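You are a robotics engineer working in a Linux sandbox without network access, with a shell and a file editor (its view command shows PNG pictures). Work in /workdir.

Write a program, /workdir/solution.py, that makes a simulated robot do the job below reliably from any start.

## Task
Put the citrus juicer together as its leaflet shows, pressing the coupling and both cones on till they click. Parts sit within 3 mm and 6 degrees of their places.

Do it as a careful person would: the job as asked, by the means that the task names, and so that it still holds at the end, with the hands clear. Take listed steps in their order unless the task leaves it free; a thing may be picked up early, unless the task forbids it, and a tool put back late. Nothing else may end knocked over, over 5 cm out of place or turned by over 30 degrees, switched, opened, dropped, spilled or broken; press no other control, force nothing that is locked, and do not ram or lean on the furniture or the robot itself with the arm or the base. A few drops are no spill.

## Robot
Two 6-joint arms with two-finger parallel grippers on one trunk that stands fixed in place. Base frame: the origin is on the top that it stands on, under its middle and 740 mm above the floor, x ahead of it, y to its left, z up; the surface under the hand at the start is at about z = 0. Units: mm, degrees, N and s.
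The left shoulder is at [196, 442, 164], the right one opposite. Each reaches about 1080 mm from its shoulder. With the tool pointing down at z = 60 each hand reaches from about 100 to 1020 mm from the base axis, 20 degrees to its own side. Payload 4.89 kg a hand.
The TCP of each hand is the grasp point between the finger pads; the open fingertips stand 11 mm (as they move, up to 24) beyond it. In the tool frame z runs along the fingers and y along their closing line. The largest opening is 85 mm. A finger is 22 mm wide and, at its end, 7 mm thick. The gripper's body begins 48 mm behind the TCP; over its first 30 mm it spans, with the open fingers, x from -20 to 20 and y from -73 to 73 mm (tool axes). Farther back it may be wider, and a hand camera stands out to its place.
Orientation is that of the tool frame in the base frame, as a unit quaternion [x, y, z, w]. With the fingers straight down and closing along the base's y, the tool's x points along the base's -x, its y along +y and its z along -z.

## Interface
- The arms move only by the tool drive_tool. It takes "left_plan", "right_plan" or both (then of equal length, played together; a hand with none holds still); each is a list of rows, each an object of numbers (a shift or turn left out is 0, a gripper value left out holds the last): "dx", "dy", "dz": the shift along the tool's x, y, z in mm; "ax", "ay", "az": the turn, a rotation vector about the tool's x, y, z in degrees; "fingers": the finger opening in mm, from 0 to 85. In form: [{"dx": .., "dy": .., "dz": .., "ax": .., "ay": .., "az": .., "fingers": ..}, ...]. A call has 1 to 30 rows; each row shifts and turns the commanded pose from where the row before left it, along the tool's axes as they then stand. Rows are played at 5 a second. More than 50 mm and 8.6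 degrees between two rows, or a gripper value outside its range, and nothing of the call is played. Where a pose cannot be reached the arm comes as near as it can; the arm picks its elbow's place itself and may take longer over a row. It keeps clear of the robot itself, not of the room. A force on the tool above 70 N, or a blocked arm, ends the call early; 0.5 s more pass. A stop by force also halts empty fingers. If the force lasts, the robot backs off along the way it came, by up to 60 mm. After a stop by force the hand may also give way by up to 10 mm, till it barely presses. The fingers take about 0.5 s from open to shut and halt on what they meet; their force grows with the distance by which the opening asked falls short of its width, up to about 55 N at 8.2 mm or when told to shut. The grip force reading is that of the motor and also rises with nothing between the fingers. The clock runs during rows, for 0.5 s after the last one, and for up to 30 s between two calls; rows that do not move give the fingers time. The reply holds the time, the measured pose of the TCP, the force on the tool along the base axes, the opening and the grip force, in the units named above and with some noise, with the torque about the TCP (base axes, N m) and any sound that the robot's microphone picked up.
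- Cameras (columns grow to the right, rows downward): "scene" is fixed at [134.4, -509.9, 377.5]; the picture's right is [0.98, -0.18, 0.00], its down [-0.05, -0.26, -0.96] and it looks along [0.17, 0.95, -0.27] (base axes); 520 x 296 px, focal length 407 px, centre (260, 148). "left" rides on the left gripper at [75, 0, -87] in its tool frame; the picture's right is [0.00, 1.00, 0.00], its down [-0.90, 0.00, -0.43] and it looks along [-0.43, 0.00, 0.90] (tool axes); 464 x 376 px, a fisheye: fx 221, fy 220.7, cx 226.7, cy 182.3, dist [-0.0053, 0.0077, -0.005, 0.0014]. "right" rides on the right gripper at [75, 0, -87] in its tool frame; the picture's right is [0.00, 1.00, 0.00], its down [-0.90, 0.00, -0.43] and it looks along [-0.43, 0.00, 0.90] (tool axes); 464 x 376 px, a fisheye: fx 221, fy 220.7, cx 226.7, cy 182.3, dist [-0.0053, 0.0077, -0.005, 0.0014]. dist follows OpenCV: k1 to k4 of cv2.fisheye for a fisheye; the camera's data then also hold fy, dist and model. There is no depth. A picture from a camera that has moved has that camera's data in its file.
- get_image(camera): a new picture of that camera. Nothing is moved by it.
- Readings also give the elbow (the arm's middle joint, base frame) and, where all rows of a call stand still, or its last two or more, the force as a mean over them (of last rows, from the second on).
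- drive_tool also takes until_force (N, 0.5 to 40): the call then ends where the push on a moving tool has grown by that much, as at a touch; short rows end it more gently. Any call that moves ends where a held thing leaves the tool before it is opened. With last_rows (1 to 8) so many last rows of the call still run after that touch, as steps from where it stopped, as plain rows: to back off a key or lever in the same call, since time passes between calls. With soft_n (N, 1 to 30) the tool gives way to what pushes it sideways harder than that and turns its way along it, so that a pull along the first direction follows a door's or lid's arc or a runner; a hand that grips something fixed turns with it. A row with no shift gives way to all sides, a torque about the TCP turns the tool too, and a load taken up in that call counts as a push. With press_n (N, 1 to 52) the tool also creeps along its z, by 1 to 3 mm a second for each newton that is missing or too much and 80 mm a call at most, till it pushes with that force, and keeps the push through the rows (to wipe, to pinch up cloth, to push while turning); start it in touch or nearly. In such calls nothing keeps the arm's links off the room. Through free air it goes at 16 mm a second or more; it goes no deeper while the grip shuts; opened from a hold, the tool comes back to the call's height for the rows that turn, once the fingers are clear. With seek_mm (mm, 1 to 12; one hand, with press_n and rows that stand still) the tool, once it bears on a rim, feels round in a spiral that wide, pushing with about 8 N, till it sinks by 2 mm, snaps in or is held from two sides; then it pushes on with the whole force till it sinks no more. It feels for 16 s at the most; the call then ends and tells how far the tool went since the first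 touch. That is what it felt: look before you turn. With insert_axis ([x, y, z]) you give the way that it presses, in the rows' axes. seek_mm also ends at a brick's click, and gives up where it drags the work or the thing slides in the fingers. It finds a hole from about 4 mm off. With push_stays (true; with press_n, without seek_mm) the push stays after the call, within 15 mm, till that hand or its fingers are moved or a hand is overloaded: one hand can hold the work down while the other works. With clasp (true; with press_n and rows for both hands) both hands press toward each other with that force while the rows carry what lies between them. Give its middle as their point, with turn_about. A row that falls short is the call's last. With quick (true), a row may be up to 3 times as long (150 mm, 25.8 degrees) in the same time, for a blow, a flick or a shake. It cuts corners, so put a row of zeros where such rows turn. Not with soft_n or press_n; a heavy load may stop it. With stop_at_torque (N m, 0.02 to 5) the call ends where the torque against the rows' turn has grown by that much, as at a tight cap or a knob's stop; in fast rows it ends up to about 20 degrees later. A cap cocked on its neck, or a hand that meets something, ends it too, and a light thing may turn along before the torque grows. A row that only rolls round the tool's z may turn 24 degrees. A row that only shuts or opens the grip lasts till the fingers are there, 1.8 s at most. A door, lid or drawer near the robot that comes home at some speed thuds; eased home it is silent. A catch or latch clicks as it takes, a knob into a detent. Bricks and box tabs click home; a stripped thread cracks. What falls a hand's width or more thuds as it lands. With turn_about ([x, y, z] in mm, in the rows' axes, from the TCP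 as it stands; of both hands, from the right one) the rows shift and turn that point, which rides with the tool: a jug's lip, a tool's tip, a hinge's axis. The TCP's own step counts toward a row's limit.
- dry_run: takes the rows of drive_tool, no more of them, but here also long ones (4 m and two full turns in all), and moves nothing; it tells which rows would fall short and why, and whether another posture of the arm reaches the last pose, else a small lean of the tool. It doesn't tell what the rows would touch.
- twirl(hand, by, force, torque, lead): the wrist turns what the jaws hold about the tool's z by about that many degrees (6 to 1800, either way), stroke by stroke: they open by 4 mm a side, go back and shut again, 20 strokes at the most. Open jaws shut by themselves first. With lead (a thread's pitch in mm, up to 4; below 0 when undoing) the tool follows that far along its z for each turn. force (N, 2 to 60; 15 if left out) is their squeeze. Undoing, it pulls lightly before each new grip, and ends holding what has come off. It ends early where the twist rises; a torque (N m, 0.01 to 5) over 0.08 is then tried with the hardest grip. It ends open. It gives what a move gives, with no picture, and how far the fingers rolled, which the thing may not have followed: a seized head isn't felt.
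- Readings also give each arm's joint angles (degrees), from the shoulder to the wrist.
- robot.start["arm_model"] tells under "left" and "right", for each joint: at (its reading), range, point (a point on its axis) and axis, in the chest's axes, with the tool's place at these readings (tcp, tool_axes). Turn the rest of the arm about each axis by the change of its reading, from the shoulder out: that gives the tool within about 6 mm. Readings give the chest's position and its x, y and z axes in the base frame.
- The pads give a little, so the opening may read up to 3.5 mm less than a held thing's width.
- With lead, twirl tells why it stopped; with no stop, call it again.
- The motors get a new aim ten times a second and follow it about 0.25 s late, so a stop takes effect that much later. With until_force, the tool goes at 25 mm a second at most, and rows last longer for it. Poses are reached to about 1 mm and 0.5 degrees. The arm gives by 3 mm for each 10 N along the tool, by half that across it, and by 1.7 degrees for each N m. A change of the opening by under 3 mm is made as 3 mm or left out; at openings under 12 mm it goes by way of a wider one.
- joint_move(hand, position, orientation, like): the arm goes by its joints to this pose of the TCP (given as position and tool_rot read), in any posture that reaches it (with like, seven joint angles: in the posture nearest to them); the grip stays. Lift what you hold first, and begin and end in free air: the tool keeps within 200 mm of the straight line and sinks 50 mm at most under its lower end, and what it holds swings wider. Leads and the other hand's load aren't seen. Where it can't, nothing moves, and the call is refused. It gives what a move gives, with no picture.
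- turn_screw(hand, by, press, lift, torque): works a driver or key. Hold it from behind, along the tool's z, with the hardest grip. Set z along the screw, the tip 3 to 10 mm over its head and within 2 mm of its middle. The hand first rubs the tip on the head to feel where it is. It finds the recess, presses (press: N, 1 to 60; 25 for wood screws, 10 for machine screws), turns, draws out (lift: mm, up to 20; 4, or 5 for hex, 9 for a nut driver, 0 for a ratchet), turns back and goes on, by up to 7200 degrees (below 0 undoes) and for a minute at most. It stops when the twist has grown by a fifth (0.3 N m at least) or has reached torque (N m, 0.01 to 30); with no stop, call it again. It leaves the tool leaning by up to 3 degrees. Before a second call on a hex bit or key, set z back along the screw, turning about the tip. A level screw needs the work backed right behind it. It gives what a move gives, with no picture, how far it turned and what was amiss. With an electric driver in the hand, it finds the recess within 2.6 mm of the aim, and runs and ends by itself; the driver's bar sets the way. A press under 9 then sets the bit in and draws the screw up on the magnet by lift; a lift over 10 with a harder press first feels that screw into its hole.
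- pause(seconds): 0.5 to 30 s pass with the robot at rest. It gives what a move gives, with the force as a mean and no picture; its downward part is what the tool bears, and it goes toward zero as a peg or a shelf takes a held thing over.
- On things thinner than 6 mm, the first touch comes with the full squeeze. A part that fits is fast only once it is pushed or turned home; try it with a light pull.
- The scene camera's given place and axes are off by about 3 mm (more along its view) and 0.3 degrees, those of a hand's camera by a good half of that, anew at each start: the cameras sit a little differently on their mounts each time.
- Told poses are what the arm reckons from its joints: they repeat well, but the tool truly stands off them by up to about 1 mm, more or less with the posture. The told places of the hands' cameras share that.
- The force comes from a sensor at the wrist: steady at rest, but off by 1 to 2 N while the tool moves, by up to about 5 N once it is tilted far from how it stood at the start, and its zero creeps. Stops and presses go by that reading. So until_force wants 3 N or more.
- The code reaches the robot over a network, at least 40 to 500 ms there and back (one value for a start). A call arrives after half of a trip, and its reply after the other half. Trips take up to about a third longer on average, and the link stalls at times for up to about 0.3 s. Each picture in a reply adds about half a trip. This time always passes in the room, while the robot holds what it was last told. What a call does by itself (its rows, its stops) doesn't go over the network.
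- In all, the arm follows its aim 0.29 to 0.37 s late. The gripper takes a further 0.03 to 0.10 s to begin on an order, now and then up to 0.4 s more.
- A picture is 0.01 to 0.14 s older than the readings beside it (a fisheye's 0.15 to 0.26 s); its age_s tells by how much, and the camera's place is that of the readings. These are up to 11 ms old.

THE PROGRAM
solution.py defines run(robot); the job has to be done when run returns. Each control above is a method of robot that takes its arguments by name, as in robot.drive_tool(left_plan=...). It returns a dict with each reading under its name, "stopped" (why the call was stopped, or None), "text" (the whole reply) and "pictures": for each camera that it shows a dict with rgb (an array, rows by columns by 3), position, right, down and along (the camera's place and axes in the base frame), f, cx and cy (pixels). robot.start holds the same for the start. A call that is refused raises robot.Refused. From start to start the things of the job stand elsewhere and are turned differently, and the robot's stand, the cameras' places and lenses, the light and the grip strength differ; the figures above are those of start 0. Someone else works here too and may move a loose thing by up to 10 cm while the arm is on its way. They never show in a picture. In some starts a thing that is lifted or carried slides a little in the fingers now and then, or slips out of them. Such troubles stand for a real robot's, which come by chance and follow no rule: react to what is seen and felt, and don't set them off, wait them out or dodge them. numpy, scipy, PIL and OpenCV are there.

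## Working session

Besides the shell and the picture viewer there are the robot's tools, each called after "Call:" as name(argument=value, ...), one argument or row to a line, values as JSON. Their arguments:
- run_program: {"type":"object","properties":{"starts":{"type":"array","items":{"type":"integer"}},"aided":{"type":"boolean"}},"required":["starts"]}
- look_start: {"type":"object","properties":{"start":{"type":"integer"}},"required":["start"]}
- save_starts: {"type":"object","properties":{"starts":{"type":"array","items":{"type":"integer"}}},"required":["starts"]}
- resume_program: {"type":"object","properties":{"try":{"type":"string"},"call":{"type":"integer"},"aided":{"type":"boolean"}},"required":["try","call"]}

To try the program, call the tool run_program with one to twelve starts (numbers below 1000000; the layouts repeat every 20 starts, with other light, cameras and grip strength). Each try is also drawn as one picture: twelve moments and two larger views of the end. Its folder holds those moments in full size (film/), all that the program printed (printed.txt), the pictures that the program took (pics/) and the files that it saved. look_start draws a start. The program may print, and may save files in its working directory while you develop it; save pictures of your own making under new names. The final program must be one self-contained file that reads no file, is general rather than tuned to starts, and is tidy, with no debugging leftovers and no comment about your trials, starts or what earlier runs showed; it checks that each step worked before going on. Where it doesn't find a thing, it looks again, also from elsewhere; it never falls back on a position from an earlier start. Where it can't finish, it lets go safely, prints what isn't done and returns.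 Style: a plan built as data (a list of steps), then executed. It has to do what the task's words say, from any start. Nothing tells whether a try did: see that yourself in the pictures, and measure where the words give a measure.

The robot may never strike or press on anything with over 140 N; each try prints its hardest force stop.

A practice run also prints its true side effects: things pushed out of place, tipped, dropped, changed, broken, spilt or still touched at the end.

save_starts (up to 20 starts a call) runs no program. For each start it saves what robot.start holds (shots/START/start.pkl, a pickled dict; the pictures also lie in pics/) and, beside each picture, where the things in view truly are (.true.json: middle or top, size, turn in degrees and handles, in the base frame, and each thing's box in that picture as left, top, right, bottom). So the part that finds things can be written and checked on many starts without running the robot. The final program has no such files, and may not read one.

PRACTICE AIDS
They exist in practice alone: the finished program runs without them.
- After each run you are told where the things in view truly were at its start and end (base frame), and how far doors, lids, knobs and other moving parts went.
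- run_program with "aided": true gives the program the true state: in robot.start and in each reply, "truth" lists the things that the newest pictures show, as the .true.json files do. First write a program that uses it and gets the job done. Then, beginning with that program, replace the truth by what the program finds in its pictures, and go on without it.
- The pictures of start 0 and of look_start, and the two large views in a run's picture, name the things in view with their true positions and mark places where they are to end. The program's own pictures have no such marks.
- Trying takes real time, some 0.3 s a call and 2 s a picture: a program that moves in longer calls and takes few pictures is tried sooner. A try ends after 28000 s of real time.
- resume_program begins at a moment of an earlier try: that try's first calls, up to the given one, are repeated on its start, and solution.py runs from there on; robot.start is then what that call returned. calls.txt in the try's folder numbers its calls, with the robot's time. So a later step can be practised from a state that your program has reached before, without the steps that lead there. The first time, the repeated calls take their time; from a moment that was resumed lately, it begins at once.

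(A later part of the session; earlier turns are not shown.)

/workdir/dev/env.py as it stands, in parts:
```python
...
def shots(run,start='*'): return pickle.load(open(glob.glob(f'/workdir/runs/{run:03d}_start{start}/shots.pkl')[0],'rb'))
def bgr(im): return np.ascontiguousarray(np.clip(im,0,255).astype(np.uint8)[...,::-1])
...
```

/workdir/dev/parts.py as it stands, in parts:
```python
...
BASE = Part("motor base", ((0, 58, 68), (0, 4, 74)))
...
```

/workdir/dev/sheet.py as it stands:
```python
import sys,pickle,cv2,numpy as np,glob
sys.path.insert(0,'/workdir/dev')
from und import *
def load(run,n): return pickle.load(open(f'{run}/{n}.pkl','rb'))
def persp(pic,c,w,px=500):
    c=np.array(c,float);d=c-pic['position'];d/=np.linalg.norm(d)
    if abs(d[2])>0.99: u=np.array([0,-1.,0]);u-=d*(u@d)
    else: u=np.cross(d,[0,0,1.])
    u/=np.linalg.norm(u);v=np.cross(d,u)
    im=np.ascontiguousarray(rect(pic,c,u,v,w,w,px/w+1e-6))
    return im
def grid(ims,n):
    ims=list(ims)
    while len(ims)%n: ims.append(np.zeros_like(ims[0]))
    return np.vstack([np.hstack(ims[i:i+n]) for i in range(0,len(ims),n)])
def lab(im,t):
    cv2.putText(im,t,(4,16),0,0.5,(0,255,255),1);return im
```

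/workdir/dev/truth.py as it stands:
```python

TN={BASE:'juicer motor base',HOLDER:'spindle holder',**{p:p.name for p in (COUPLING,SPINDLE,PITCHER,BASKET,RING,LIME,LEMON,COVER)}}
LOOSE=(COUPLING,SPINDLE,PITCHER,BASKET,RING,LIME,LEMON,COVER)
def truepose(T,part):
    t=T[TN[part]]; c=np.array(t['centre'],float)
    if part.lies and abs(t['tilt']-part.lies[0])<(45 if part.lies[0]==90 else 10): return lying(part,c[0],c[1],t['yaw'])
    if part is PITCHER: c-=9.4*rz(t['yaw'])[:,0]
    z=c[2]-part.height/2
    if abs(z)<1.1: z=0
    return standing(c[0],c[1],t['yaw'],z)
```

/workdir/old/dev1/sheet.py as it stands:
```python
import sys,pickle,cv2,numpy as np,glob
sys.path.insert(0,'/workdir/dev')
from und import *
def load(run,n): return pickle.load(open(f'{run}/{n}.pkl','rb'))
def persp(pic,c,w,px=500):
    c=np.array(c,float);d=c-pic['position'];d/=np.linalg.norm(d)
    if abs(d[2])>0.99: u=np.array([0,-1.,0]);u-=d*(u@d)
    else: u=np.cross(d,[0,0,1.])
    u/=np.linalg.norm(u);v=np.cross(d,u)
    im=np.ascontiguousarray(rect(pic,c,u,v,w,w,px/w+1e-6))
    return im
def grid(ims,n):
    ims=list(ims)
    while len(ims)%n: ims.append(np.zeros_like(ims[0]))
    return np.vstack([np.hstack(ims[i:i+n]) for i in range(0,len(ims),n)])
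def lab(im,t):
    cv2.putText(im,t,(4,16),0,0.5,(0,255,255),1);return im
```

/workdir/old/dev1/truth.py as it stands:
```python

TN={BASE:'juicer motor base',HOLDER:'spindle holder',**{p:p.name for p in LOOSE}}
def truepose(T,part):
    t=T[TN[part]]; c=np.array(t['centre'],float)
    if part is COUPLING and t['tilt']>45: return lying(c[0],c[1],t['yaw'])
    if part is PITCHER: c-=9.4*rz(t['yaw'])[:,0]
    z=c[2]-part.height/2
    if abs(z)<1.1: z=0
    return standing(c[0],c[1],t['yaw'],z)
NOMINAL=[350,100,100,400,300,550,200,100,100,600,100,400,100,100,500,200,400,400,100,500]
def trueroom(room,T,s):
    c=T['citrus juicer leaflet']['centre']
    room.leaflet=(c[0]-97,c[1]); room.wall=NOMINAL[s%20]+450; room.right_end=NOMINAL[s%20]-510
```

```bash
cd /workdir && cat > /tmp/i2.py <<'E'
exec(open('/workdir/dev/env.py').read())
S=shots(29,117); ims=[]
for i,x in enumerate(S):
    t=x['state']['time_s']
    if 330<t<392:
        T=x['truth']
        print(i,round(t),x['tag'][-40:],x['state'][x['hand']+'_position'],[(T[n]['centre'],T[n]['tilt'],T[n]['yaw']) for n in (TN[BASE],'juice pitcher','pulp basket')])
        ims.append(lab(bgr(x['pic']['rgb']),'%d %.0f'%(i,t)))
cv2.imwrite('v/a.png',grid(ims[:9],3))
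E
python3 /tmp/i2.py
```

```text
27 342 fit:basket insert:basket inspect [515.1, 413.2, 188.1] [([408.0, 391.0, 37.0], 0, 45.0), ([414.0, 397.0, 92.0], 0, 47.0), ([515.0, 413.0, 174.0], 0, -75.0)]
28 353 fit:basket retrieve:basket inspect [456.1, 400.7, 221.6] [([408.0, 391.0, 37.0], 0, 45.0), ([414.0, 397.0, 92.0], 0, 47.0), ([438.0, 397.0, 139.0], 8, -89.0)]
29 358 fit:basket retrieve:basket inspect [437.9, 424.9, 200.0] [([408.0, 391.0, 37.0], 0, 45.0), ([414.0, 397.0, 92.0], 0, 47.0), ([438.0, 397.0, 139.0], 8, -89.0)]
30 364 fit:basket retrieve:basket inspect [445.3, 356.8, 220.7] [([408.0, 391.0, 37.0], 0, 45.0), ([414.0, 397.0, 92.0], 0, 47.0), ([438.0, 397.0, 139.0], 8, -89.0)]
31 368 et retrieve:basket search:basket inspect [434.7, 340.7, 178.4] [([408.0, 391.0, 37.0], 0, 45.0), ([414.0, 397.0, 92.0], 0, 47.0), ([438.0, 397.0, 139.0], 8, -90.0)]
32 373 et retrieve:basket search:basket inspect [485.8, 329.3, 169.9] [([408.0, 391.0, 37.0], 0, 45.0), ([414.0, 397.0, 92.0], 0, 47.0), ([449.0, 391.0, 137.0], 8, -72.0)]
33 378 et retrieve:basket search:basket inspect [476.0, 549.9, 162.7] [([408.0, 391.0, 37.0], 0, 45.0), ([408.0, 400.0, 92.0], 0, 82.0), ([476.0, 517.0, 13.0], 0, -77.0)]
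34 386 fit:basket pick:basket [476.3, 515.9, 117.0] [([408.0, 391.0, 37.0], 0, 45.0), ([408.0, 400.0, 92.0], 0, 82.0), ([476.0, 517.0, 13.0], 0, -77.0)]
35 391 fit:basket pick:basket [475.0, 515.9, 71.5] [([408.0, 391.0, 37.0], 0, 45.0), ([408.0, 400.0, 92.0], 0, 82.0), ([476.0, 517.0, 13.0], 0, -77.0)]
```

View /workdir/v/a.png

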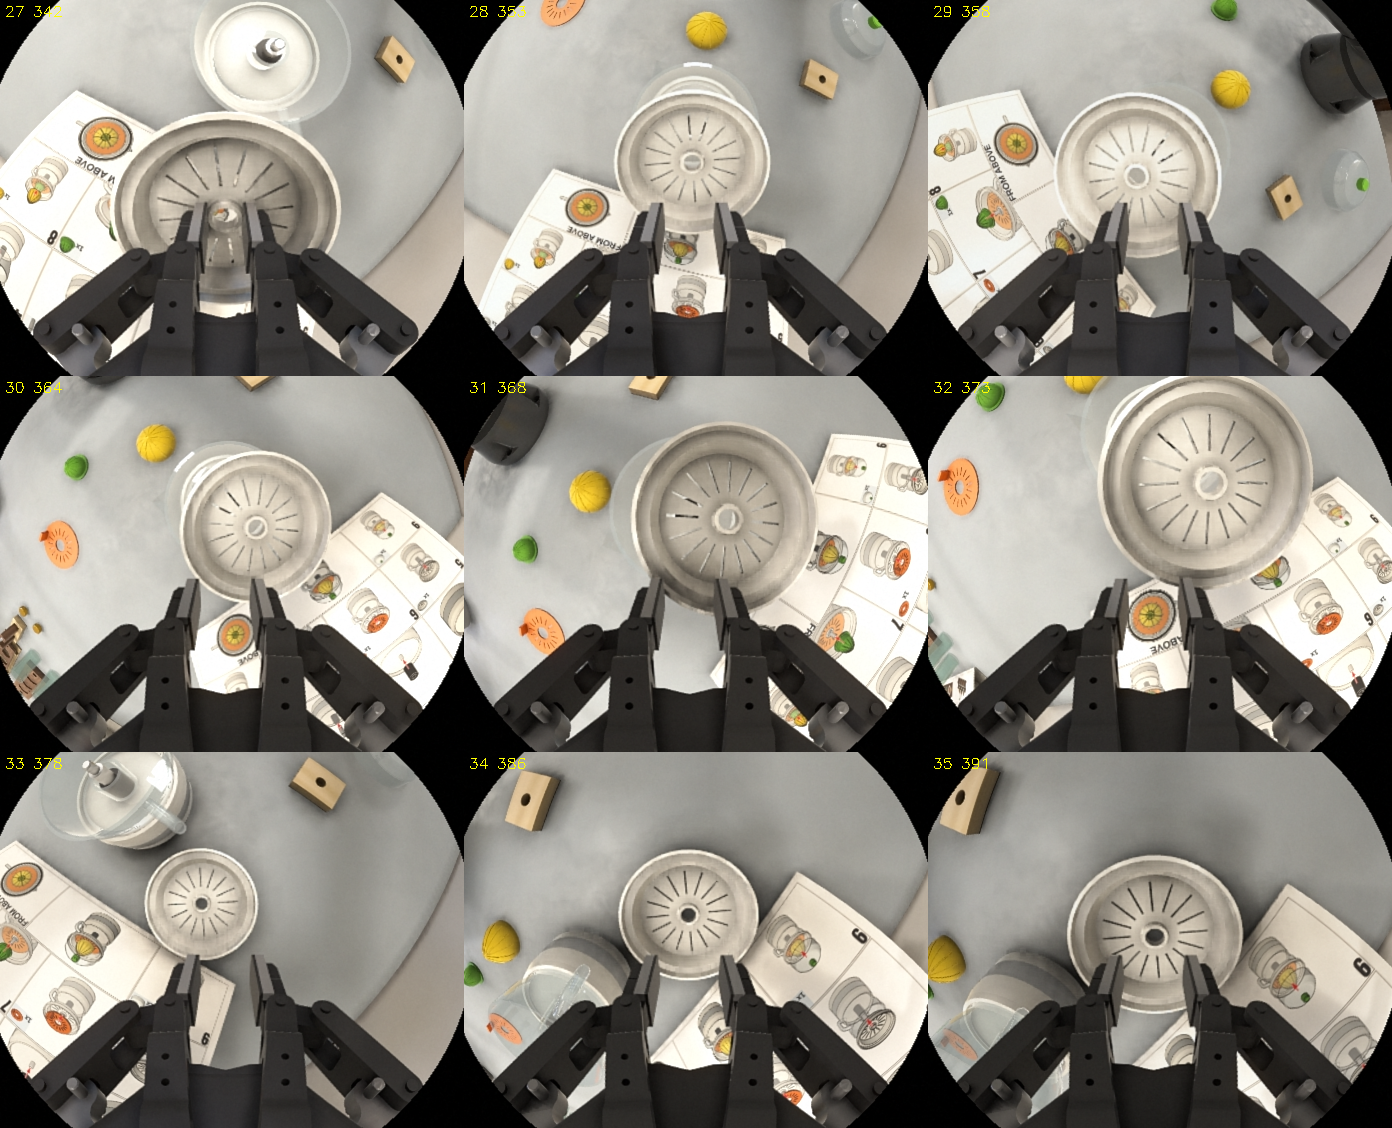

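```bash
cd /workdir && python3 - <<'E'
exec(open('/workdir/dev/env.py').read())
S=shots(29,117); print(S[29]['truth']['pulp basket']); print(S[29]['truth']['juice pitcher'])
S=shots(28,17); print([x['truth']['drive coupling'] for x in S if 'retrieve' in x['tag']][0])
E
```

```text
{'name': 'pulp basket', 'centre': [438.0, 397.0, 139.0], 'size': [125.0, 125.0, 26.0], 'yaw': -89.0, 'tilt': 8, 'foot_top_z': [115.0, 163.0]}
{'name': 'juice pitcher', 'centre': [414.0, 397.0, 92.0], 'size': [159.0, 116.0, 60.0], 'yaw': 47.0, 'tilt': 0, 'foot_top_z': [62.0, 122.0]}
{'name': 'drive coupling', 'centre': [422.0, 384.0, 79.0], 'size': [22.0, 22.0, 30.0], 'yaw': -14.0, 'tilt': 61, 'foot_top_z': [61.0, 97.0]}
```

```bash
cd /workdir && ls && cat mk.sh && wc -l dev/*.py && cat dev/kin.py dev/motion.py
```

```text
dev
mk.sh
old
pics
runs
shots
solution.py
start0
tab.py
v
#!/bin/bash
cd /workdir; CORE="dev/kin.py dev/motion.py dev/parts.py dev/plan.py dev/see.py dev/eyes.py dev/job.py"
if [ "$1" = final ]; then cat $CORE > solution.py; else cat $CORE dev/truth.py dev/aid.py ${1:-dev/exp.py} > solution.py; fi
python3 -c "import ast;ast.parse(open('solution.py').read())"; wc -l solution.py
    87 dev/aid.py
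    16 dev/brief.py
     2 dev/ed.py
    60 dev/env.py
     1 dev/exp.py
    39 dev/exp_dry.py
     4 dev/exp_look.py
    11 dev/exp_survey.py
    36 dev/exp_topple.py
   257 dev/eyes.py
    56 dev/geo.py
    11 dev/inhand.py
   347 dev/job.py
   180 dev/kin.py
    33 dev/lg.py
    47 dev/lib0.py
    17 dev/looks.py
    76 dev/mech.py
   279 dev/motion.py
    11 dev/moves.py
   157 dev/parts.py
     6 dev/pick.py
   134 dev/plan.py
    17 dev/reach.py
   255 dev/see.py
    67 dev/see_old.py
    17 dev/sheet.py
     6 dev/show.py
    14 dev/slips.py
    10 dev/truth.py
    39 dev/tune.py
    13 dev/und.py
    25 dev/why.py
  2330 total
import copy
import math
from dataclasses import dataclass
from typing import NamedTuple

import cv2
import numpy as np
from scipy import ndimage
from scipy.sparse.csgraph import shortest_path
from scipy.spatial.transform import Rotation

UP = np.array([0.0, 0.0, 1.0])
DOWN = np.diag([-1.0, 1.0, -1.0])
HANDS = ("left", "right")


def turn(vector):
    return Rotation.from_rotvec(vector, degrees=True).as_matrix()


def turn_of(matrix):
    return Rotation.from_matrix(matrix).as_rotvec(degrees=True)


def rz(angle):
    return turn([0.0, 0.0, angle])


def ry(angle):
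    return turn([0.0, angle, 0.0])


def unit(vector):
    return vector / np.maximum(np.linalg.norm(vector, axis=-1, keepdims=True), 1e-9)


def wrap(angle, period=360.0):
    return (angle + period / 2) % period - period / 2


def apply(axes, vector):
    return (axes @ np.asarray(vector, float)[..., None])[..., 0]


def compose(outer, inner):
    return outer[0] + apply(outer[1], inner[0]), outer[1] @ inner[1]


def inverse(pose):
    return -pose[1].T @ pose[0], pose[1].T


def stacked(poses):
    return np.array([pose[0] for pose in poses]), np.array([pose[1] for pose in poses])


def pick_out(poses, index):
    return poses[0][index], poses[1][index]


def raised(pose, height, back=0.0):
    return pose[0] + height * UP - back * pose[1][..., 2], pose[1]


def heading_of(vector):
    return math.degrees(math.atan2(vector[1], vector[0]))


def circle(radius, height, count=72):
    angle = np.linspace(0, 2 * np.pi, count, endpoint=False)
    return np.stack([radius * np.cos(angle), radius * np.sin(angle), np.full(count, float(height))], axis=-1)


def box(*sides):
    return np.stack(np.meshgrid(*sides, indexing="ij"), axis=-1).reshape(-1, len(sides)).astype(float)


def lathe(*profile):
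    return np.vstack([circle(radius, height, 48) for radius, height in profile])


def tip_reach(gap):
    return float(np.interp(gap, [0, 20, 40, 60, 85], [24.0, 24.0, 22.7, 18.9, 11.0]))


def hand_balls(gap):
    tip, half = tip_reach(gap), gap / 2
    balls = [(0, 0, -135, 42), (0, 0, -105, 40), (82, 0, -98, 26), (52, 0, -112, 16)]
    for s in (-1, 1):
        balls += [(0, s * 18, -74, 27), (0, s * (46 + 0.12 * gap), -68, 19), (0, s * (33 + 0.25 * gap), tip - 68, 17),
                  (0, s * (half + 14), tip - 48, 16), (0, s * (half + 5), tip - 28, 12),
                  (6, s * (half + 3.5), tip - 7, 6), (-6, s * (half + 3.5), tip - 7, 6)]
    return np.array(balls, float)


class Arm:
    LATERAL, SHOULDER_OUT, ELBOW_OUT, UPPER, FORE, WRIST, TOOL = 134.0, 138.0, 7.0, 425.0, 392.0, 100.0, 242.0

    def __init__(self, hand, start):
        model = start["arm_model"][hand]
        self.side = 1.0 if hand == "left" else -1.0
        self.root = np.array(start["chest position"]) + model["point"][0]
        self.limits = np.delete(np.array(model["range"]), 2, axis=0)

    def frames(self, joints):
        q = np.radians(np.atleast_2d(joints))[:, :, None]
        heading = -self.side * q[:, 0]
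        ahead = np.hstack([np.cos(heading), np.sin(heading), 0 * heading])
        inward = self.side * np.cross(ahead, UP)
        elbow = self.root + self.UPPER * (np.sin(q[:, 1]) * ahead + np.cos(q[:, 1]) * UP)
        fore = q[:, 1] + q[:, 2]
        wrist = elbow + self.FORE * (np.sin(fore) * ahead + np.cos(fore) * UP)
        pitch = fore - q[:, 3]
        out = np.cos(pitch) * ahead - np.sin(pitch) * UP
        z = -(np.cos(pitch) * UP + np.sin(pitch) * ahead) * np.sin(q[:, 4]) + inward * np.cos(q[:, 4])
        x = -out * np.cos(q[:, 5]) + self.side * np.cross(z, out) * np.sin(q[:, 5])
        centre = wrist + self.LATERAL * inward + self.WRIST * out
        return inward, elbow, wrist, out, centre, np.stack([x, np.cross(z, x), z], axis=-1)

    def pose(self, joints):
        *_, centre, axes = self.frames(joints)
        return centre + self.TOOL * axes[..., 2], axes

    def joints(self, position, axes):
        axes = np.reshape(axes, (-1, 3, 3))
        z = axes[..., 2]
        centre = np.reshape(position, (-1, 3)) - self.TOOL * z - self.root
        with np.errstate(invalid="ignore"):
            heading = np.arctan2(centre[:, 1], centre[:, 0]) + self.side * np.arcsin(self.LATERAL / np.hypot(*centre[:, :2].T))
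            ahead = np.stack([np.cos(heading), np.sin(heading), 0 * heading], axis=-1)
            inward = self.side * np.cross(ahead, UP)
            out = unit(self.side * np.cross(inward, z))
            wrist = centre - self.WRIST * out
            far, high = (wrist * ahead).sum(-1), wrist[:, 2]
            bend = np.arccos((far ** 2 + high ** 2 - self.UPPER ** 2 - self.FORE ** 2) / (2 * self.UPPER * self.FORE))
            lift = np.arctan2(far, high) - np.arctan2(self.FORE * np.sin(bend), self.UPPER + self.FORE * np.cos(bend))
            pitch = np.arctan2(-out[:, 2], (out * ahead).sum(-1))
            x = axes[..., 0]
            roll = np.arctan2(self.side * (x * np.cross(z, out)).sum(-1), -(x * out).sum(-1))
            q = np.degrees(np.stack([-self.side * heading, lift, bend, lift + bend - pitch,
                                     np.arccos((z * inward).sum(-1)), roll], axis=-1))
        return q

    def links(self, joints):
        inward, elbow, wrist, out, centre, axes = self.frames(joints)
        root = self.root + 0 * inward
        z = axes[..., 2]
        return [(root - 140 * UP, root + 20 * UP, 62, 4),
                (root + 60 * inward, root + 158 * inward, 60, 3),
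                (root + 138 * inward + 0.15 * (elbow - root), root + 138 * inward + 0.9 * (elbow - root), 52, 7),
                (elbow + 20 * inward, elbow + 147 * inward, 58, 4),
                (elbow + 7 * inward + 0.15 * (wrist - elbow), wrist + 7 * inward, 41, 9),
                (wrist - 13 * inward, wrist + 127 * inward, 42, 5),
                (centre - 110 * out, centre + 10 * out, 42, 4),
                (centre - 20 * z, centre + 80 * z, 42, 4)]

    def balls(self, joints, gap, load=()):
        groups = []
        for a, b, radius, count in self.links(joints):
            points = a[:, None] + np.linspace(0, 1, count)[:, None] * (b - a)[:, None]
            groups.append((points, np.full(count, float(radius))))
        position, axes = self.pose(joints)
        for local in (hand_balls(gap), np.reshape(load, (-1, 4))):
            groups.append((position[:, None] + local[:, :3] @ axes.transpose(0, 2, 1), local[:, 3]))
        return groups


def between(first, second):
    (p, r), (q, s) = first, second
    square = (p ** 2).sum(-1)[:, :, None] + (q ** 2).sum(-1)[:, None, :] - 2 * p @ q.transpose(0, 2, 1)
    return (np.sqrt(np.maximum(square, 0)) - r[:, None] - s).min(axis=(1, 2))


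def slimmed(groups):
    """The arm's balls with its load made smaller: the robot keeps a wide berth of itself, but not of what it holds."""
    return [*groups[:-1], (groups[-1][0], groups[-1][1] - 28)]


def joined(groups):
    return np.concatenate([g[0] for g in groups], axis=1), np.concatenate([g[1] for g in groups])


class Trouble(Exception):
    pass


MAST = np.vstack([np.linspace([12, 0, 110, 22], [-160, 0, 780, 22], 24),
                  [[-145, 0, 900, 85], [0, 0, 40, 45], [50, 0, 100, 32], [-40, 0, 100, 32]]])
HEADROOM = 100.0


class Room:
    def __init__(self):
        self.posts = {}
        self.wall = 560.0
        self.leaflet = None
        self.right_end = None

    def from_fixtures(self, points, radii):
        x, y, z = np.moveaxis(points, -1, 0)
        gaps = [self.wall - 10 - y]
        if self.leaflet is None:
            gaps.append(np.maximum(450 - x, z - 280))
        else:
            front, middle = self.leaflet
            slope = (front - x) * 0.885 + z * 0.466
            gaps.append(np.maximum.reduce([slope, z - 268, np.abs(y - middle) - 213]) - 12)
            gaps.append(np.maximum.reduce([slope, z - 268, y - self.right_end + 40]) - 12)
            gaps.append(np.maximum(z - 25, y - self.right_end))
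            gaps.append(np.maximum(z - 115, y - self.right_end + 60))
            gaps.append(front + 190 - x)
        return (np.minimum.reduce(gaps) - radii).min(axis=1)

    def things_at(self, point):
        return [thing for thing, posts in self.posts.items() if any(math.dist(post[:2], point[:2]) < post[2] + 4 for post in posts)]

    def from_things(self, points, radii, skip=()):
        x, y, z = np.moveaxis(points, -1, 0)
        gaps = np.full(x.shape, np.inf)
        for px, py, radius, height in [post for thing, posts in self.posts.items() if thing not in skip for post in posts]:
            side, top = np.hypot(x - px, y - py) - radius, z - height
            gaps = np.minimum(gaps, np.where((side > 0) & (top > 0), np.hypot(side, top), np.maximum(side, top)) - 4)
        return (gaps - radii).min(axis=1)


def rows_through(poses):
    rows = []
    for (p, axes), (q, next_axes) in zip(poses, poses[1:]):
        values = [*(axes.T @ (q - p)), *turn_of(axes.T @ next_axes)]
        rows.append(dict(zip(("dx", "dy", "dz", "ax", "ay", "az"), map(float, values))))
    return rows


def blend(start, end, share):
    return start[0] + share * (end[0] - start[0]), turn(share * turn_of(end[1] @ start[1].T)) @ start[1]


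def apart(first, second):
    return np.linalg.norm(first[0] - second[0]), np.linalg.norm(turn_of(first[1] @ second[1].T))


def straight(start, end, step):
    distance, angle = apart(start, end)
    count = max(1, math.ceil(distance / step), math.ceil(angle / 7.8))
    return [blend(start, end, (i + 1) / count) for i in range(count)]


class Body:
    def __init__(self, robot):
        self.robot = robot
        self.state = robot.start
        self.arms = {hand: Arm(hand, robot.start) for hand in HANDS}
        self.room = Room()
        self.loads = {hand: () for hand in HANDS}
        self.aims = {hand: self.pose(hand) for hand in HANDS}
        self.cutoffs = {hand: -np.inf for hand in HANDS}
        self.dead_ends = {hand: [] for hand in HANDS}
        self.clicks = 0
        self.random = np.random.default_rng(0)

    def other(self, hand):
        return HANDS[1 - HANDS.index(hand)]

    def pose(self, hand):
        return np.array(self.state[hand + "_position"]), Rotation.from_quat(self.state[hand + "_tool_rot"]).as_matrix()

    def joints(self, hand):
        return np.delete(self.state[hand + "_joint angles"], 2)

    def gap(self, hand):
        return self.state[hand + "_finger_gap"]

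    def shape(self, hand):
        return self.arms[hand].balls(self.joints(hand), self.gap(hand), self.loads[hand])

    def margins(self, hand, joints, gap, load=(), skip=(), partner=True):
        """For each posture, its least clearance from things and from the robot itself, and its height over the bench."""
        arm = self.arms[hand]
        joints = np.atleast_2d(joints)
        result = np.full((2, len(joints)), -999.0)
        with np.errstate(invalid="ignore"):
            valid = ((joints > arm.limits[:, 0] + 4) & (joints < arm.limits[:, 1] - 3)).all(axis=1)
            valid &= (joints[:, 2] > 14) & (np.abs(joints[:, 4] - 90) < 62)
        if not valid.any():
            return result
        groups = arm.balls(joints[valid], gap, load)
        moving, wrist, tool = joined(groups[1:]), joined(groups[5:]), joined(groups[8:])
        beside = self.shape(self.other(hand))
        result[0, valid] = np.minimum.reduce([
            between(joined(groups[:3]), joined(slimmed(groups[5:]))) - 34,
            between(joined(groups[4:6]), (tool[0][:, 2:], tool[1][2:])) - 25,
            between(moving, (MAST[None, :, :3], MAST[:, 3])) - 12,
            between(joined(slimmed(groups[1:])), joined(beside if partner else beside[:1])) - 40,
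            self.room.from_fixtures(*joined(groups[2:])),
            self.room.from_things(*moving, skip)])
        result[1, valid] = (wrist[0][..., 2] - wrist[1])[:, wrist[1] > 8].min(axis=1)
        return result

    def slack(self, *posture, **options):
        return self.margins(*posture, **options).min(axis=0)

    def force(self, hand):
        return np.array(self.state[hand + "_force"])

    def listen(self, reply):
        self.clicks += any(word in str(reply.get("heard", "")) for word in ("snap", "click"))
        return reply

    def drive(self, hand, rows, **options):
        for first in range(0, len(rows), 30):
            self.state = self.listen(self.robot.drive_tool(**{hand + "_plan": rows[first:first + 30]}, **options))
            if self.state["stopped"]:
                self.aims[hand] = self.pose(hand)
                break
        return self.state["stopped"]

    def follow(self, hand, poses, fingers=None, **options):
        """Drives through the poses. Rows count from the commanded pose, which is kept track of here."""
        rows = rows_through([self.aims[hand], *poses])
        if fingers is not None:
            rows[0]["fingers"] = float(fingers)
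        self.aims[hand] = poses[-1]
        return self.drive(hand, rows, **options)

    def line(self, hand, pose, step=40.0, fingers=None):
        """Moves straight to the pose; on the way down, slowly and ready to stop at a touch."""
        guard = {"until_force": 12} if pose[0][2] < self.aims[hand][0][2] - 5 else {}
        if self.follow(hand, straight(self.aims[hand], pose, step), fingers, **guard):
            self.give_up(hand, pose)

    def give_up(self, hand, pose):
        if "left the tool" not in str(self.state["stopped"]):
            self.dead_ends[hand].append(self.arms[hand].joints(*pose))
        raise Trouble(f"the {hand} arm didn't get through")

    def shift(self, hand, height, step=40.0):
        self.line(hand, raised(self.aims[hand], height), step)

    def feel(self, hand, pose, step):
        """Moves toward the pose until something is touched; tells whether it was."""
        return bool(self.follow(hand, straight(self.aims[hand], pose, step), until_force=3.5))

    def settle(self, hand):
        """Lets a free hand come to rest, so that further moves count from where it truly is."""
        self.state = self.listen(self.robot.pause(seconds=0.5))
        self.aims[hand] = self.pose(hand)

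    def grip(self, hand, gap):
        self.drive(hand, [{"fingers": float(gap)}, {}, {}])

    def spread(self, hand, gap):
        """Sets the opening of empty fingers, from higher up where they would brush against something."""
        for _ in range(3):
            shapes = [self.arms[hand].balls(self.joints(hand), opening)[-2] for opening in np.linspace(self.gap(hand), gap, 5)]
            if self.room.from_things(*joined(shapes))[0] > 2:
                break
            self.shift(hand, 25)
        if abs(self.gap(hand) - gap) > 1:
            self.grip(hand, gap)

    def route(self, hand, start, goal):
        arm = self.arms[hand]

        def margins(joints):
            return self.margins(hand, joints, self.gap(hand), self.loads[hand]) - [[0], [HEADROOM]]

        def free(a, b):
            along = np.linspace(0, 1, int(np.abs(b - a).max() / 2.5) + 3)
            least = np.minimum(ends[:, :1] * (a is start) * (1 - along), ends[:, 1:] * (b is goal) * along) - 1
            return (margins(a + along[:, None] * (b - a)) >= least).all()

        ends = np.minimum(margins([start, goal]), 0)
        if free(start, goal):
            return [start, goal]
        nodes = [start, goal]
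        for spread in (8, 18, 35):
            share = self.random.uniform(0, 1, (60, 1)).round(1).clip(0, 1)
            share[:15], share[15:30] = 0, 1
            position, axes = arm.pose(start + share * (goal - start))
            position = position + self.random.normal(0, 3 * spread, (60, 3)) + UP * self.random.uniform(20, 220, (60, 1))
            vias = arm.joints(position, axes)
            vias[:, 5] = (start + share * (goal - start))[:, 5] + self.random.normal(0, spread, 60)
            nodes += list(vias[margins(vias).min(axis=0) > 5][:30])
            table = np.array(nodes)
            cost = np.linalg.norm((table[:, None] - table) * [1, 1, 1, 0.6, 0.6, 0.3], axis=-1) + 10
            known = set()
            for _ in range(150):
                before = shortest_path(cost, indices=0, return_predecessors=True)[1]
                if before[1] < 0:
                    break
                chain = [1]
                while chain[0] != 0:
                    chain.insert(0, before[chain[0]])
                for i, j in zip(chain, chain[1:]):
                    if (i, j) not in known and not free(nodes[i], nodes[j]):
                        cost[i, j] = cost[j, i] = np.inf
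                        break
                    known.add((i, j))
                else:
                    return [nodes[i] for i in chain]
        return None

    def sweep(self, hand, route, step=44.0, angle=7.5, sinking=12.0):
        fine = np.vstack([np.linspace(a, b, int(np.abs(b - a).max() / 0.3) + 2) for a, b in zip(route, route[1:])])
        position, axes = self.arms[hand].pose(fine)
        swing = np.degrees(Rotation.from_matrix(axes[1:] @ axes[:-1].transpose(0, 2, 1)).magnitude())
        drop = -np.diff(position[:, 2]) * (position[1:, 2] < 230)
        effort = np.maximum.reduce([np.linalg.norm(np.diff(position, axis=0), axis=1) / step, swing / angle, drop / sinking])
        effort = np.concatenate([[0], np.cumsum(effort)])
        picks = np.searchsorted(effort, np.linspace(0, effort[-1], math.ceil(effort[-1] * 1.08) + 2)).clip(0, len(fine) - 1)
        return list(zip(position[picks], axes[picks]))

    def in_reach(self, hand, poses):
        if len(poses) > 31:
            poses = [poses[i] for i in np.linspace(0, len(poses) - 1, 31).round().astype(int)]
        rows = rows_through([self.pose(hand)] + poses[1:])
        return "fall short" not in self.listen(self.robot.dry_run(**{hand + "_plan": rows}))["text"]

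    def travel_to(self, hand, goal):
        for _ in range(3):
            route = self.route(hand, self.joints(hand), goal)
            if route is None:
                break
            poses = self.sweep(hand, route)
            if not self.in_reach(hand, poses):
                continue
            if self.follow(hand, straight(self.aims[hand], poses[1], 46) + poses[2:]):
                self.give_up(hand, poses[-1])
            if apart(self.pose(hand), poses[-1])[0] > 4:
                self.settle(hand)
            if apart(self.pose(hand), poses[-1])[0] > 15:
                self.give_up(hand, poses[-1])
            return True
        return False

    def make_room(self, hand, joints):
        idle = self.other(hand)
        worker = joined(slimmed(self.arms[hand].balls(joints, self.gap(hand), self.loads[hand])[1:]))
        rests = np.array([[heading, lift, 55 - lift, 55, 90, 0] for heading in range(-60, 91, 15) for lift in (-12, 0)], float)
        rests = rests[(self.slack(idle, rests, 85) > 5) & (rests[:, 0] > self.cutoffs[idle])]
        shapes = joined(self.arms[idle].balls(rests, 85))
        room = np.array([between(worker, (points[None], shapes[1])).min() for points in shapes[0]])
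        wanted = np.clip(room.max(initial=0) - 15, 42, 110)
        if between(worker, joined(self.shape(idle))).min() > wanted and self.joints(idle)[0] > self.cutoffs[idle]:
            return True
        order = np.argsort(-np.minimum(room, 200) + 0.1 * np.abs(rests[:, 0]))
        return any(self.travel_to(idle, rests[i]) for i in order[:4] if room[i] > 40)

    def travel(self, hand, pose, then=()):
        """Takes the hand to the pose, with the other arm out of the way of that one and of those that follow."""
        joints = self.arms[hand].joints(*stacked([pose, *then]))
        if self.make_room(hand, joints) and self.travel_to(hand, joints[0]):
            return True
        way = np.vstack([np.linspace(self.joints(hand), joints[0], 8)[1:], joints])
        return self.make_room(hand, way) and self.travel_to(hand, joints[0])

    def reach(self, hand, pose, then=()):
        if not self.travel(hand, pose, then):
            self.give_up(hand, pose)
```

```bash
cd /workdir && cat dev/parts.py dev/plan.py
```

```text
@dataclass(frozen=True)
class Part:
    name: str
    posts: tuple            # (offset along its x, radius, height) of the cylinders that enclose it
    seat: float = 0.0       # height of its foot in the finished juicer
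    entry: float = 0.0      # height of its foot where it first meets the parts below
    entered: float = 0.0    # how far short of its seat it is at the most, once it has found its way in
    width: float = 0.0      # across the place where it is gripped
    grip_at: float = 0.0    # height of the fingers' lowest corner on it
    leans: tuple = (0,)     # how far the tool may lean on it
    bears: float = 9.0      # the push that it takes without shifting in the fingers
    click_at: tuple = ()    # finger opening and height at which it is pressed home
    lies: tuple = ()        # its tilt and the height of its middle when it has fallen over
    rights: tuple = ()      # tilts from which it rocks back onto its foot

    @property
    def radius(self):
        return max(abs(offset) + radius for offset, radius, _ in self.posts)

    @property
    def height(self):
        return max(height for *_, height in self.posts)


BASE = Part("motor base", ((0, 58, 68), (0, 4, 74)))
HOLDER = Part("spindle holder", ((-10, 29, 18), (10, 29, 18)))
COUPLING = Part("drive coupling", ((0, 11, 30),), 62, 74, 10, 22, 8, (0, 15, 30, 45), 45, (8, 30), (90, 11))
SPINDLE = Part("drive spindle", ((0, 6.5, 54),), 76, 92, 9, 13, 22, (0, 10, 20, 30, 40, 50), lies=(90, 6.5))
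PITCHER = Part("juice pitcher", ((0, 58, 60), (76, 14, 56), (-62, 9, 60)), 62, 92, 20, 30, 22, (0, 8, 16, 24))
BASKET = Part("pulp basket", ((0, 63, 26),), 106, 116, 6.5, 22, 2.8, (0, 6, 12, 18))
RING = Part("pulp control ring", ((0, 45, 3), (38, 10, 23)), 109, 114, 3.2, 6, 15, (0, 10, 20, 30, 40), 3.5, (), (166, 3), (62, 74, -74))
LIME = Part("lime cone", ((0, 22, 18), (0, 15, 34)), 116, 130, 10, 36, 3, (0, 10, 20, 30, 38, 45), 20, (12, 31), (115, 15), (30, 42))
LEMON = Part("lemon cone", ((0, 28, 26), (0, 20, 46)), 119, 135, 11, 56, 3, (0, 10, 20, 30, 38, 45), 20, (16, 42), (122, 20), (25, 38))
COVER = Part("dust cover", ((0, 58, 32), (0, 45, 48), (0, 11, 64)), 124, 132, 5, 21, 52, (0, 10, 20, 30, 40))

ORDER = (BASE, COUPLING, SPINDLE, PITCHER, BASKET, RING, LIME, LEMON, COVER)
# The part whose turn a part takes on in the juicer, and the turn after which it sits the same.
KEYS = {SPINDLE: (COUPLING, 60), PITCHER: (BASE, 360), RING: (PITCHER, 360)}
FINGER_HALF = 11.0
HOLDER_FLOOR = 4.0


def standing(x, y, yaw=0.0, height=0.0):
    return np.array([x, y, height], float), rz(yaw)


def lying(part, x, y, yaw):
    """A part that has fallen over, with its middle at x, y and its top facing yaw."""
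    tilt, height = part.lies
    axes = rz(yaw) @ ry(tilt) @ rz(180)
    return np.array([x, y, height]) - part.height / 2 * axes[:, 2], axes


def tilted(part, x, y, yaw, tilt):
    """A part on the edge of its foot, from where it comes to stand at x, y."""
    edge = np.array([math.copysign(part.posts[0][1], tilt), 0, 0])
    return compose(standing(x, y, yaw), (edge - ry(tilt) @ edge, ry(tilt) @ rz(180)))


def end_for_end(part):
    return part.height * UP, np.diag([1.0, -1.0, -1.0])


def is_lying(pose):
    return abs(pose[1][2, 2]) < 0.985


def is_toppled(part, pose):
    return bool(part.rights) and is_lying(pose)


def yaw_of(pose):
    return heading_of(pose[1][:, 2 if is_lying(pose) else 0])


def middle_of(part, pose):
    return pose[0] + part.height / 2 * pose[1][:, 2]


def posts_of(part, pose):
    if is_lying(pose):
        top = pose[0][2] + part.radius * math.hypot(*pose[1][2, :2])
        return [(*(pose[0] + share * part.height * pose[1][:, 2])[:2], part.radius + 3, top) for share in (0.2, 0.5, 0.8)]
    foot = middle_of(part, pose)[2] - part.height / 2
    return [(*(pose[0] + offset * pose[1][:, 0])[:2], radius, foot + height) for offset, radius, height in part.posts]


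def balls_of(part):
    balls = []
    for offset, radius, height in part.posts:
        size = min(radius, max(height / 2, 14))
        for level in np.linspace(min(size, height / 2), max(height - size, height / 2), 1 + (height > 2.2 * size)):
            balls += [(*point, 1.15 * size) for point in circle(radius - size, level, 10 if radius > size else 1) + [offset, 0, 0]]
    return np.array(balls)


def tool_on(point, azimuth, lean, gap):
    """The tool pose whose finger ends straddle the upright through point and come down to its height."""
    axes = rz(azimuth) @ ry(lean) @ DOWN
    inset = FINGER_HALF * max(0.0, 1 - abs(lean) / 45)
    on_pad = [-np.sign(lean) * (FINGER_HALF - inset), 0, tip_reach(gap)]
    return point + UP * inset * math.sin(math.radians(abs(lean))) - axes @ on_pad, axes


class Grasps(NamedTuple):
    tools: tuple            # tool poses in the part's frame
    prices: np.ndarray
    width: float
    seats: bool             # whether the part can be fitted or stood up in this grasp, or only be moved

    @property
    def opening(self):
        return self.width + 14

    def only(self, index):
        return self._replace(tools=pick_out(self.tools, index), prices=self.prices[index])


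def upright_grasps(point, azimuths, leans, width, seats):
    choices = [(azimuth, lean) for lean in sorted({*leans, *np.negative(leans)}) for azimuth in azimuths]
    return Grasps(stacked([tool_on(np.array(point, float), azimuth, lean, width) for azimuth, lean in choices]),
                  np.array([12 * abs(lean) / max(leans) + (lean < 0) for _, lean in choices]), width, seats)


def side_grasps(part, height, tilts, seats):
    """Grasps round a lying part; tilted toward its top, they let the hand stand it up."""
    tools, width = [], 2 * part.radius
    for tilt in tilts:
        depth = min((part.radius - 1 - FINGER_HALF * abs(math.sin(math.radians(tilt)))) / math.cos(math.radians(tilt)), 8)
        for flip in (0, 180):
            axes = ry(90 - tilt) @ DOWN @ rz(flip)
            tools.append((height * UP - axes[:, 2] * (tip_reach(width) - depth), axes))
    return Grasps(stacked(tools), np.abs(np.repeat(tilts, 2) - tilts[0]) / 3, width, seats)


def grasps_of(part, pose):
    if is_toppled(part, pose) and part is RING:
        sides = [upright_grasps((0, y, part.height - 6), (0, 180), (25, 35, 45, 55, 65), 35, True) for y in (-27, 27)]
        return [side._replace(tools=compose(end_for_end(part), side.tools)) for side in sides]
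    if is_toppled(part, pose):
        return [side_grasps(part, 7, (10, 20, 0, 30, -10, -25, -35, -45, -55), True)]
    if is_lying(pose):
        ends = upright_grasps((0, 0, 2), (90, 270), (0, 10, 20, 30, 40, 48), part.height, False)
        height = 16 if part is COUPLING else 26
        return [side_grasps(part, height, (45, 38, 52, 31, 59), True), side_grasps(part, height, (0, 15, -15, 30, -30, 45, -45), False),
                ends._replace(tools=compose(inverse(lying(part, 0, 0, 0)), ends.tools), prices=ends.prices + 5)]
    if part is RING:
        return [upright_grasps((38, 0, 15), (90, 270), part.leans, part.width, True),
                upright_grasps((38, 0, 7), (90, 270), part.leans, part.width, False),
                upright_grasps((38, 0, 7), (0, 180), part.leans, 20, False)]
    azimuths = range(15, 360, 30) if part is SPINDLE else range(0, 360, 15)
    around = upright_grasps((0, 0, part.grip_at), azimuths, part.leans, part.width, True)
    if pose[1][2, 2] < 0:
        return [around._replace(tools=compose(end_for_end(part), around.tools), seats=False)]
    return [around]


APPROACH = ((0, 0), (45, 0), (45, 45), (110, 0))
AMPLE = 15.0
SHOULDER_SWEEP = 220.0


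class Carry(NamedTuple):
    hand: str
    grasp: Grasps
    goal: tuple
    to_seat: bool


class Planner(Body):
    def __init__(self, robot):
        super().__init__(robot)
        self.where = {}
        self.fitted = [BASE]

    def note(self, part, pose):
        self.where[part] = pose
        self.room.posts[part] = posts_of(part, pose)
        for hand, arm in self.arms.items() if part is BASE else ():
            near = min(math.dist(arm.root[:2], post[:2]) - post[2] for post in posts_of(PITCHER, pose)) < SHOULDER_SWEEP
            self.cutoffs[hand] = -arm.side * heading_of(pose[0] - arm.root) - 90 if near else -np.inf

    def ahead(self, part):
        """A planner for the time when it is the part's turn; what has yet to be fitted counts in both its places."""
        later = copy.copy(self)
        later.room, later.where = copy.copy(self.room), dict(self.where)
        later.room.posts, later.fitted = dict(self.room.posts), list(ORDER[:ORDER.index(part)])
        for earlier in later.fitted[len(self.fitted):]:
            later.note(earlier, raised(self.where[BASE], earlier.seat))
            later.room.posts[earlier] += self.room.posts[earlier]
        return later

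    def open_to(self, hand, joints, at_juicer=False):
        """Which postures are on this side of a juicer that stands in the shoulder's way, and unlike those that weren't reached."""
        allowed = joints[:, 0] > (self.cutoffs[hand] if at_juicer or SPINDLE in self.fitted else -np.inf)
        for dead_end in self.dead_ends[hand]:
            allowed &= np.abs(joints - dead_end).max(axis=1) > 15
        return allowed

    def room_for(self, hand, tools, gap, skip):
        """The least clearance on the way down to each of the tool poses; the fingers have to close level."""
        slack = np.where((np.abs(tools[1][:, 2, 1]) < 0.05) & (tools[1][:, 2, 2] < -0.45), AMPLE, -1.0)
        for rise, back in APPROACH:
            alive = np.flatnonzero(slack >= 0)
            joints = self.arms[hand].joints(*raised(pick_out(tools, alive), rise, back))
            slack[alive] = np.minimum(slack[alive], self.slack(hand, joints, gap, skip=skip, partner=False))
            slack[alive[~self.open_to(hand, joints, BASE in skip)]] = -1
        return np.where(slack >= 0, slack, -np.inf)

    def detour(self, hand, tools):
        """A small price for turning the wrist far from how it stands."""
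        return 1.5 * np.sqrt(np.abs(3 - (tools[1] * self.pose(hand)[1]).sum(axis=(-1, -2))))

    def worth(self, hand, part, pose, grasps):
        """How good each grasp is for taking the part from the pose or for leaving it there."""
        skip = {part, HOLDER} if part is SPINDLE and not is_lying(pose) else {part}
        if pose[0][2] > COUPLING.seat - 10:
            skip |= set(self.fitted) - {RING}
        return self.room_for(hand, compose(pose, grasps.tools), grasps.opening, skip) - grasps.prices

    def seats(self, part):
        """The poses that the part may take in the juicer, those that turn it least first; for a toppled one, those that stand it up."""
        if is_toppled(part, self.where[part]):
            return [tilted(part, *spot, yaw, tilt) for spot in self.spots(part, self.where[part][0])[:90:10]
                    for tilt in part.rights for yaw in range(0, 360, 30)]
        key, period = KEYS.get(part, (part, 15))
        yaws = yaw_of(self.where[key]) + np.arange(0, 360, period)
        yaws = sorted(yaws, key=lambda yaw: abs(wrap(yaw - yaw_of(self.where[part]) - 180 * is_lying(self.where[part]))))
        return [standing(*self.where[BASE][0][:2], yaw, part.seat) for yaw in yaws]

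    def spots(self, part, near):
        """Free places on the bench, the roomy and near ones first."""
        spots = box(range(200, 540, 30), range(-330, 900, 30), [10])
        clear = np.minimum.reduce([self.room.from_things(spots[:, None], 0, {part}), self.room.from_fixtures(spots[:, None], 0),
                                   *(np.linalg.norm((spots - arm.root)[:, :2], axis=1) - 170 for arm in self.arms.values())])
        clear -= max(part.radius, part.height / 2)
        order = np.argsort(np.linalg.norm((spots - near)[:, :2], axis=1) - 5 * np.minimum(clear, 60))
        return spots[order[clear[order] > 12], :2]

    def resting_poses(self, part, spot):
        lies = part in (COUPLING, SPINDLE) or is_toppled(part, self.where[part])
        return [lying(part, *spot, yaw) if lies else standing(*spot, yaw) for yaw in range(0, 360, 30)]

    def best_seats(self, hand, part, grasps):
        """For each grasp, the worth of its best seat, and that seat."""
        seats = self.seats(part)
        worth, best = np.full(len(grasps.prices), -np.inf), np.zeros(len(grasps.prices), int)
        for index, seat in enumerate(seats):
            price = 3 * index / len(seats)
            wanting = np.flatnonzero(worth < AMPLE - price)
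            value = self.worth(hand, part, seat, grasps.only(wanting)) + grasps.prices[wanting] - price
            better = value > worth[wanting]
            worth[wanting[better]], best[wanting[better]] = value[better], index
        return worth, [seats[index] for index in best]

    def picks(self, part):
        """The hands and grasps that can take the part from where it is, with their worth."""
        pose = self.where[part]
        picks = [(hand, grasps, self.worth(hand, part, pose, grasps) - self.detour(hand, compose(pose, grasps.tools)))
                 for hand in HANDS for grasps in grasps_of(part, pose)]
        return [(hand, grasps.only(worth > -np.inf), worth[worth > -np.inf]) for hand, grasps, worth in picks if worth.max() > -np.inf]

    def choose(self, part):
        """The next carry: to the part's seat, or else to a place from which a hand can take it there."""
        picks, options, toppled = self.picks(part), [], is_toppled(part, self.where[part])
        for hand, grasps, worth in picks:
            if grasps.seats and (toppled or part is ORDER[len(self.fitted)]):
                at_seat, seats = self.best_seats(hand, part, grasps)
                options += [(value, Carry(hand, grasps.only(i), seats[i], not toppled))
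                            for i, value in enumerate(worth + at_seat) if value > -np.inf]
        if picks and not options:
            options = self.ahead(part).stagings(part, picks)
        if not options:
            raise Trouble(f"no hand reaches the {part.name}")
        return max(options, key=lambda option: option[0])[1]

    def stagings(self, part, picks):
        final = grasps_of(part, self.resting_poses(part, (0, 0))[0])[0]
        finals = {hand: final.only(np.isfinite(self.best_seats(hand, part, final)[0])) for hand in HANDS}
        options = []
        for rank, spot in enumerate(self.spots(part, self.where[part][0])[:120:2]):
            for rest in self.resting_poses(part, spot):
                onward = max(self.worth(hand, part, rest, finals[hand]).max(initial=-np.inf) for hand in HANDS)
                for hand, grasps, worth in picks if onward > -np.inf else ():
                    values = worth + self.worth(hand, part, rest, grasps) + onward - rank
                    options += [(value, Carry(hand, grasps.only(i), rest, False)) for i, value in enumerate(values) if value > -np.inf]
            if options and rank >= 3:
                break
        return options
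```

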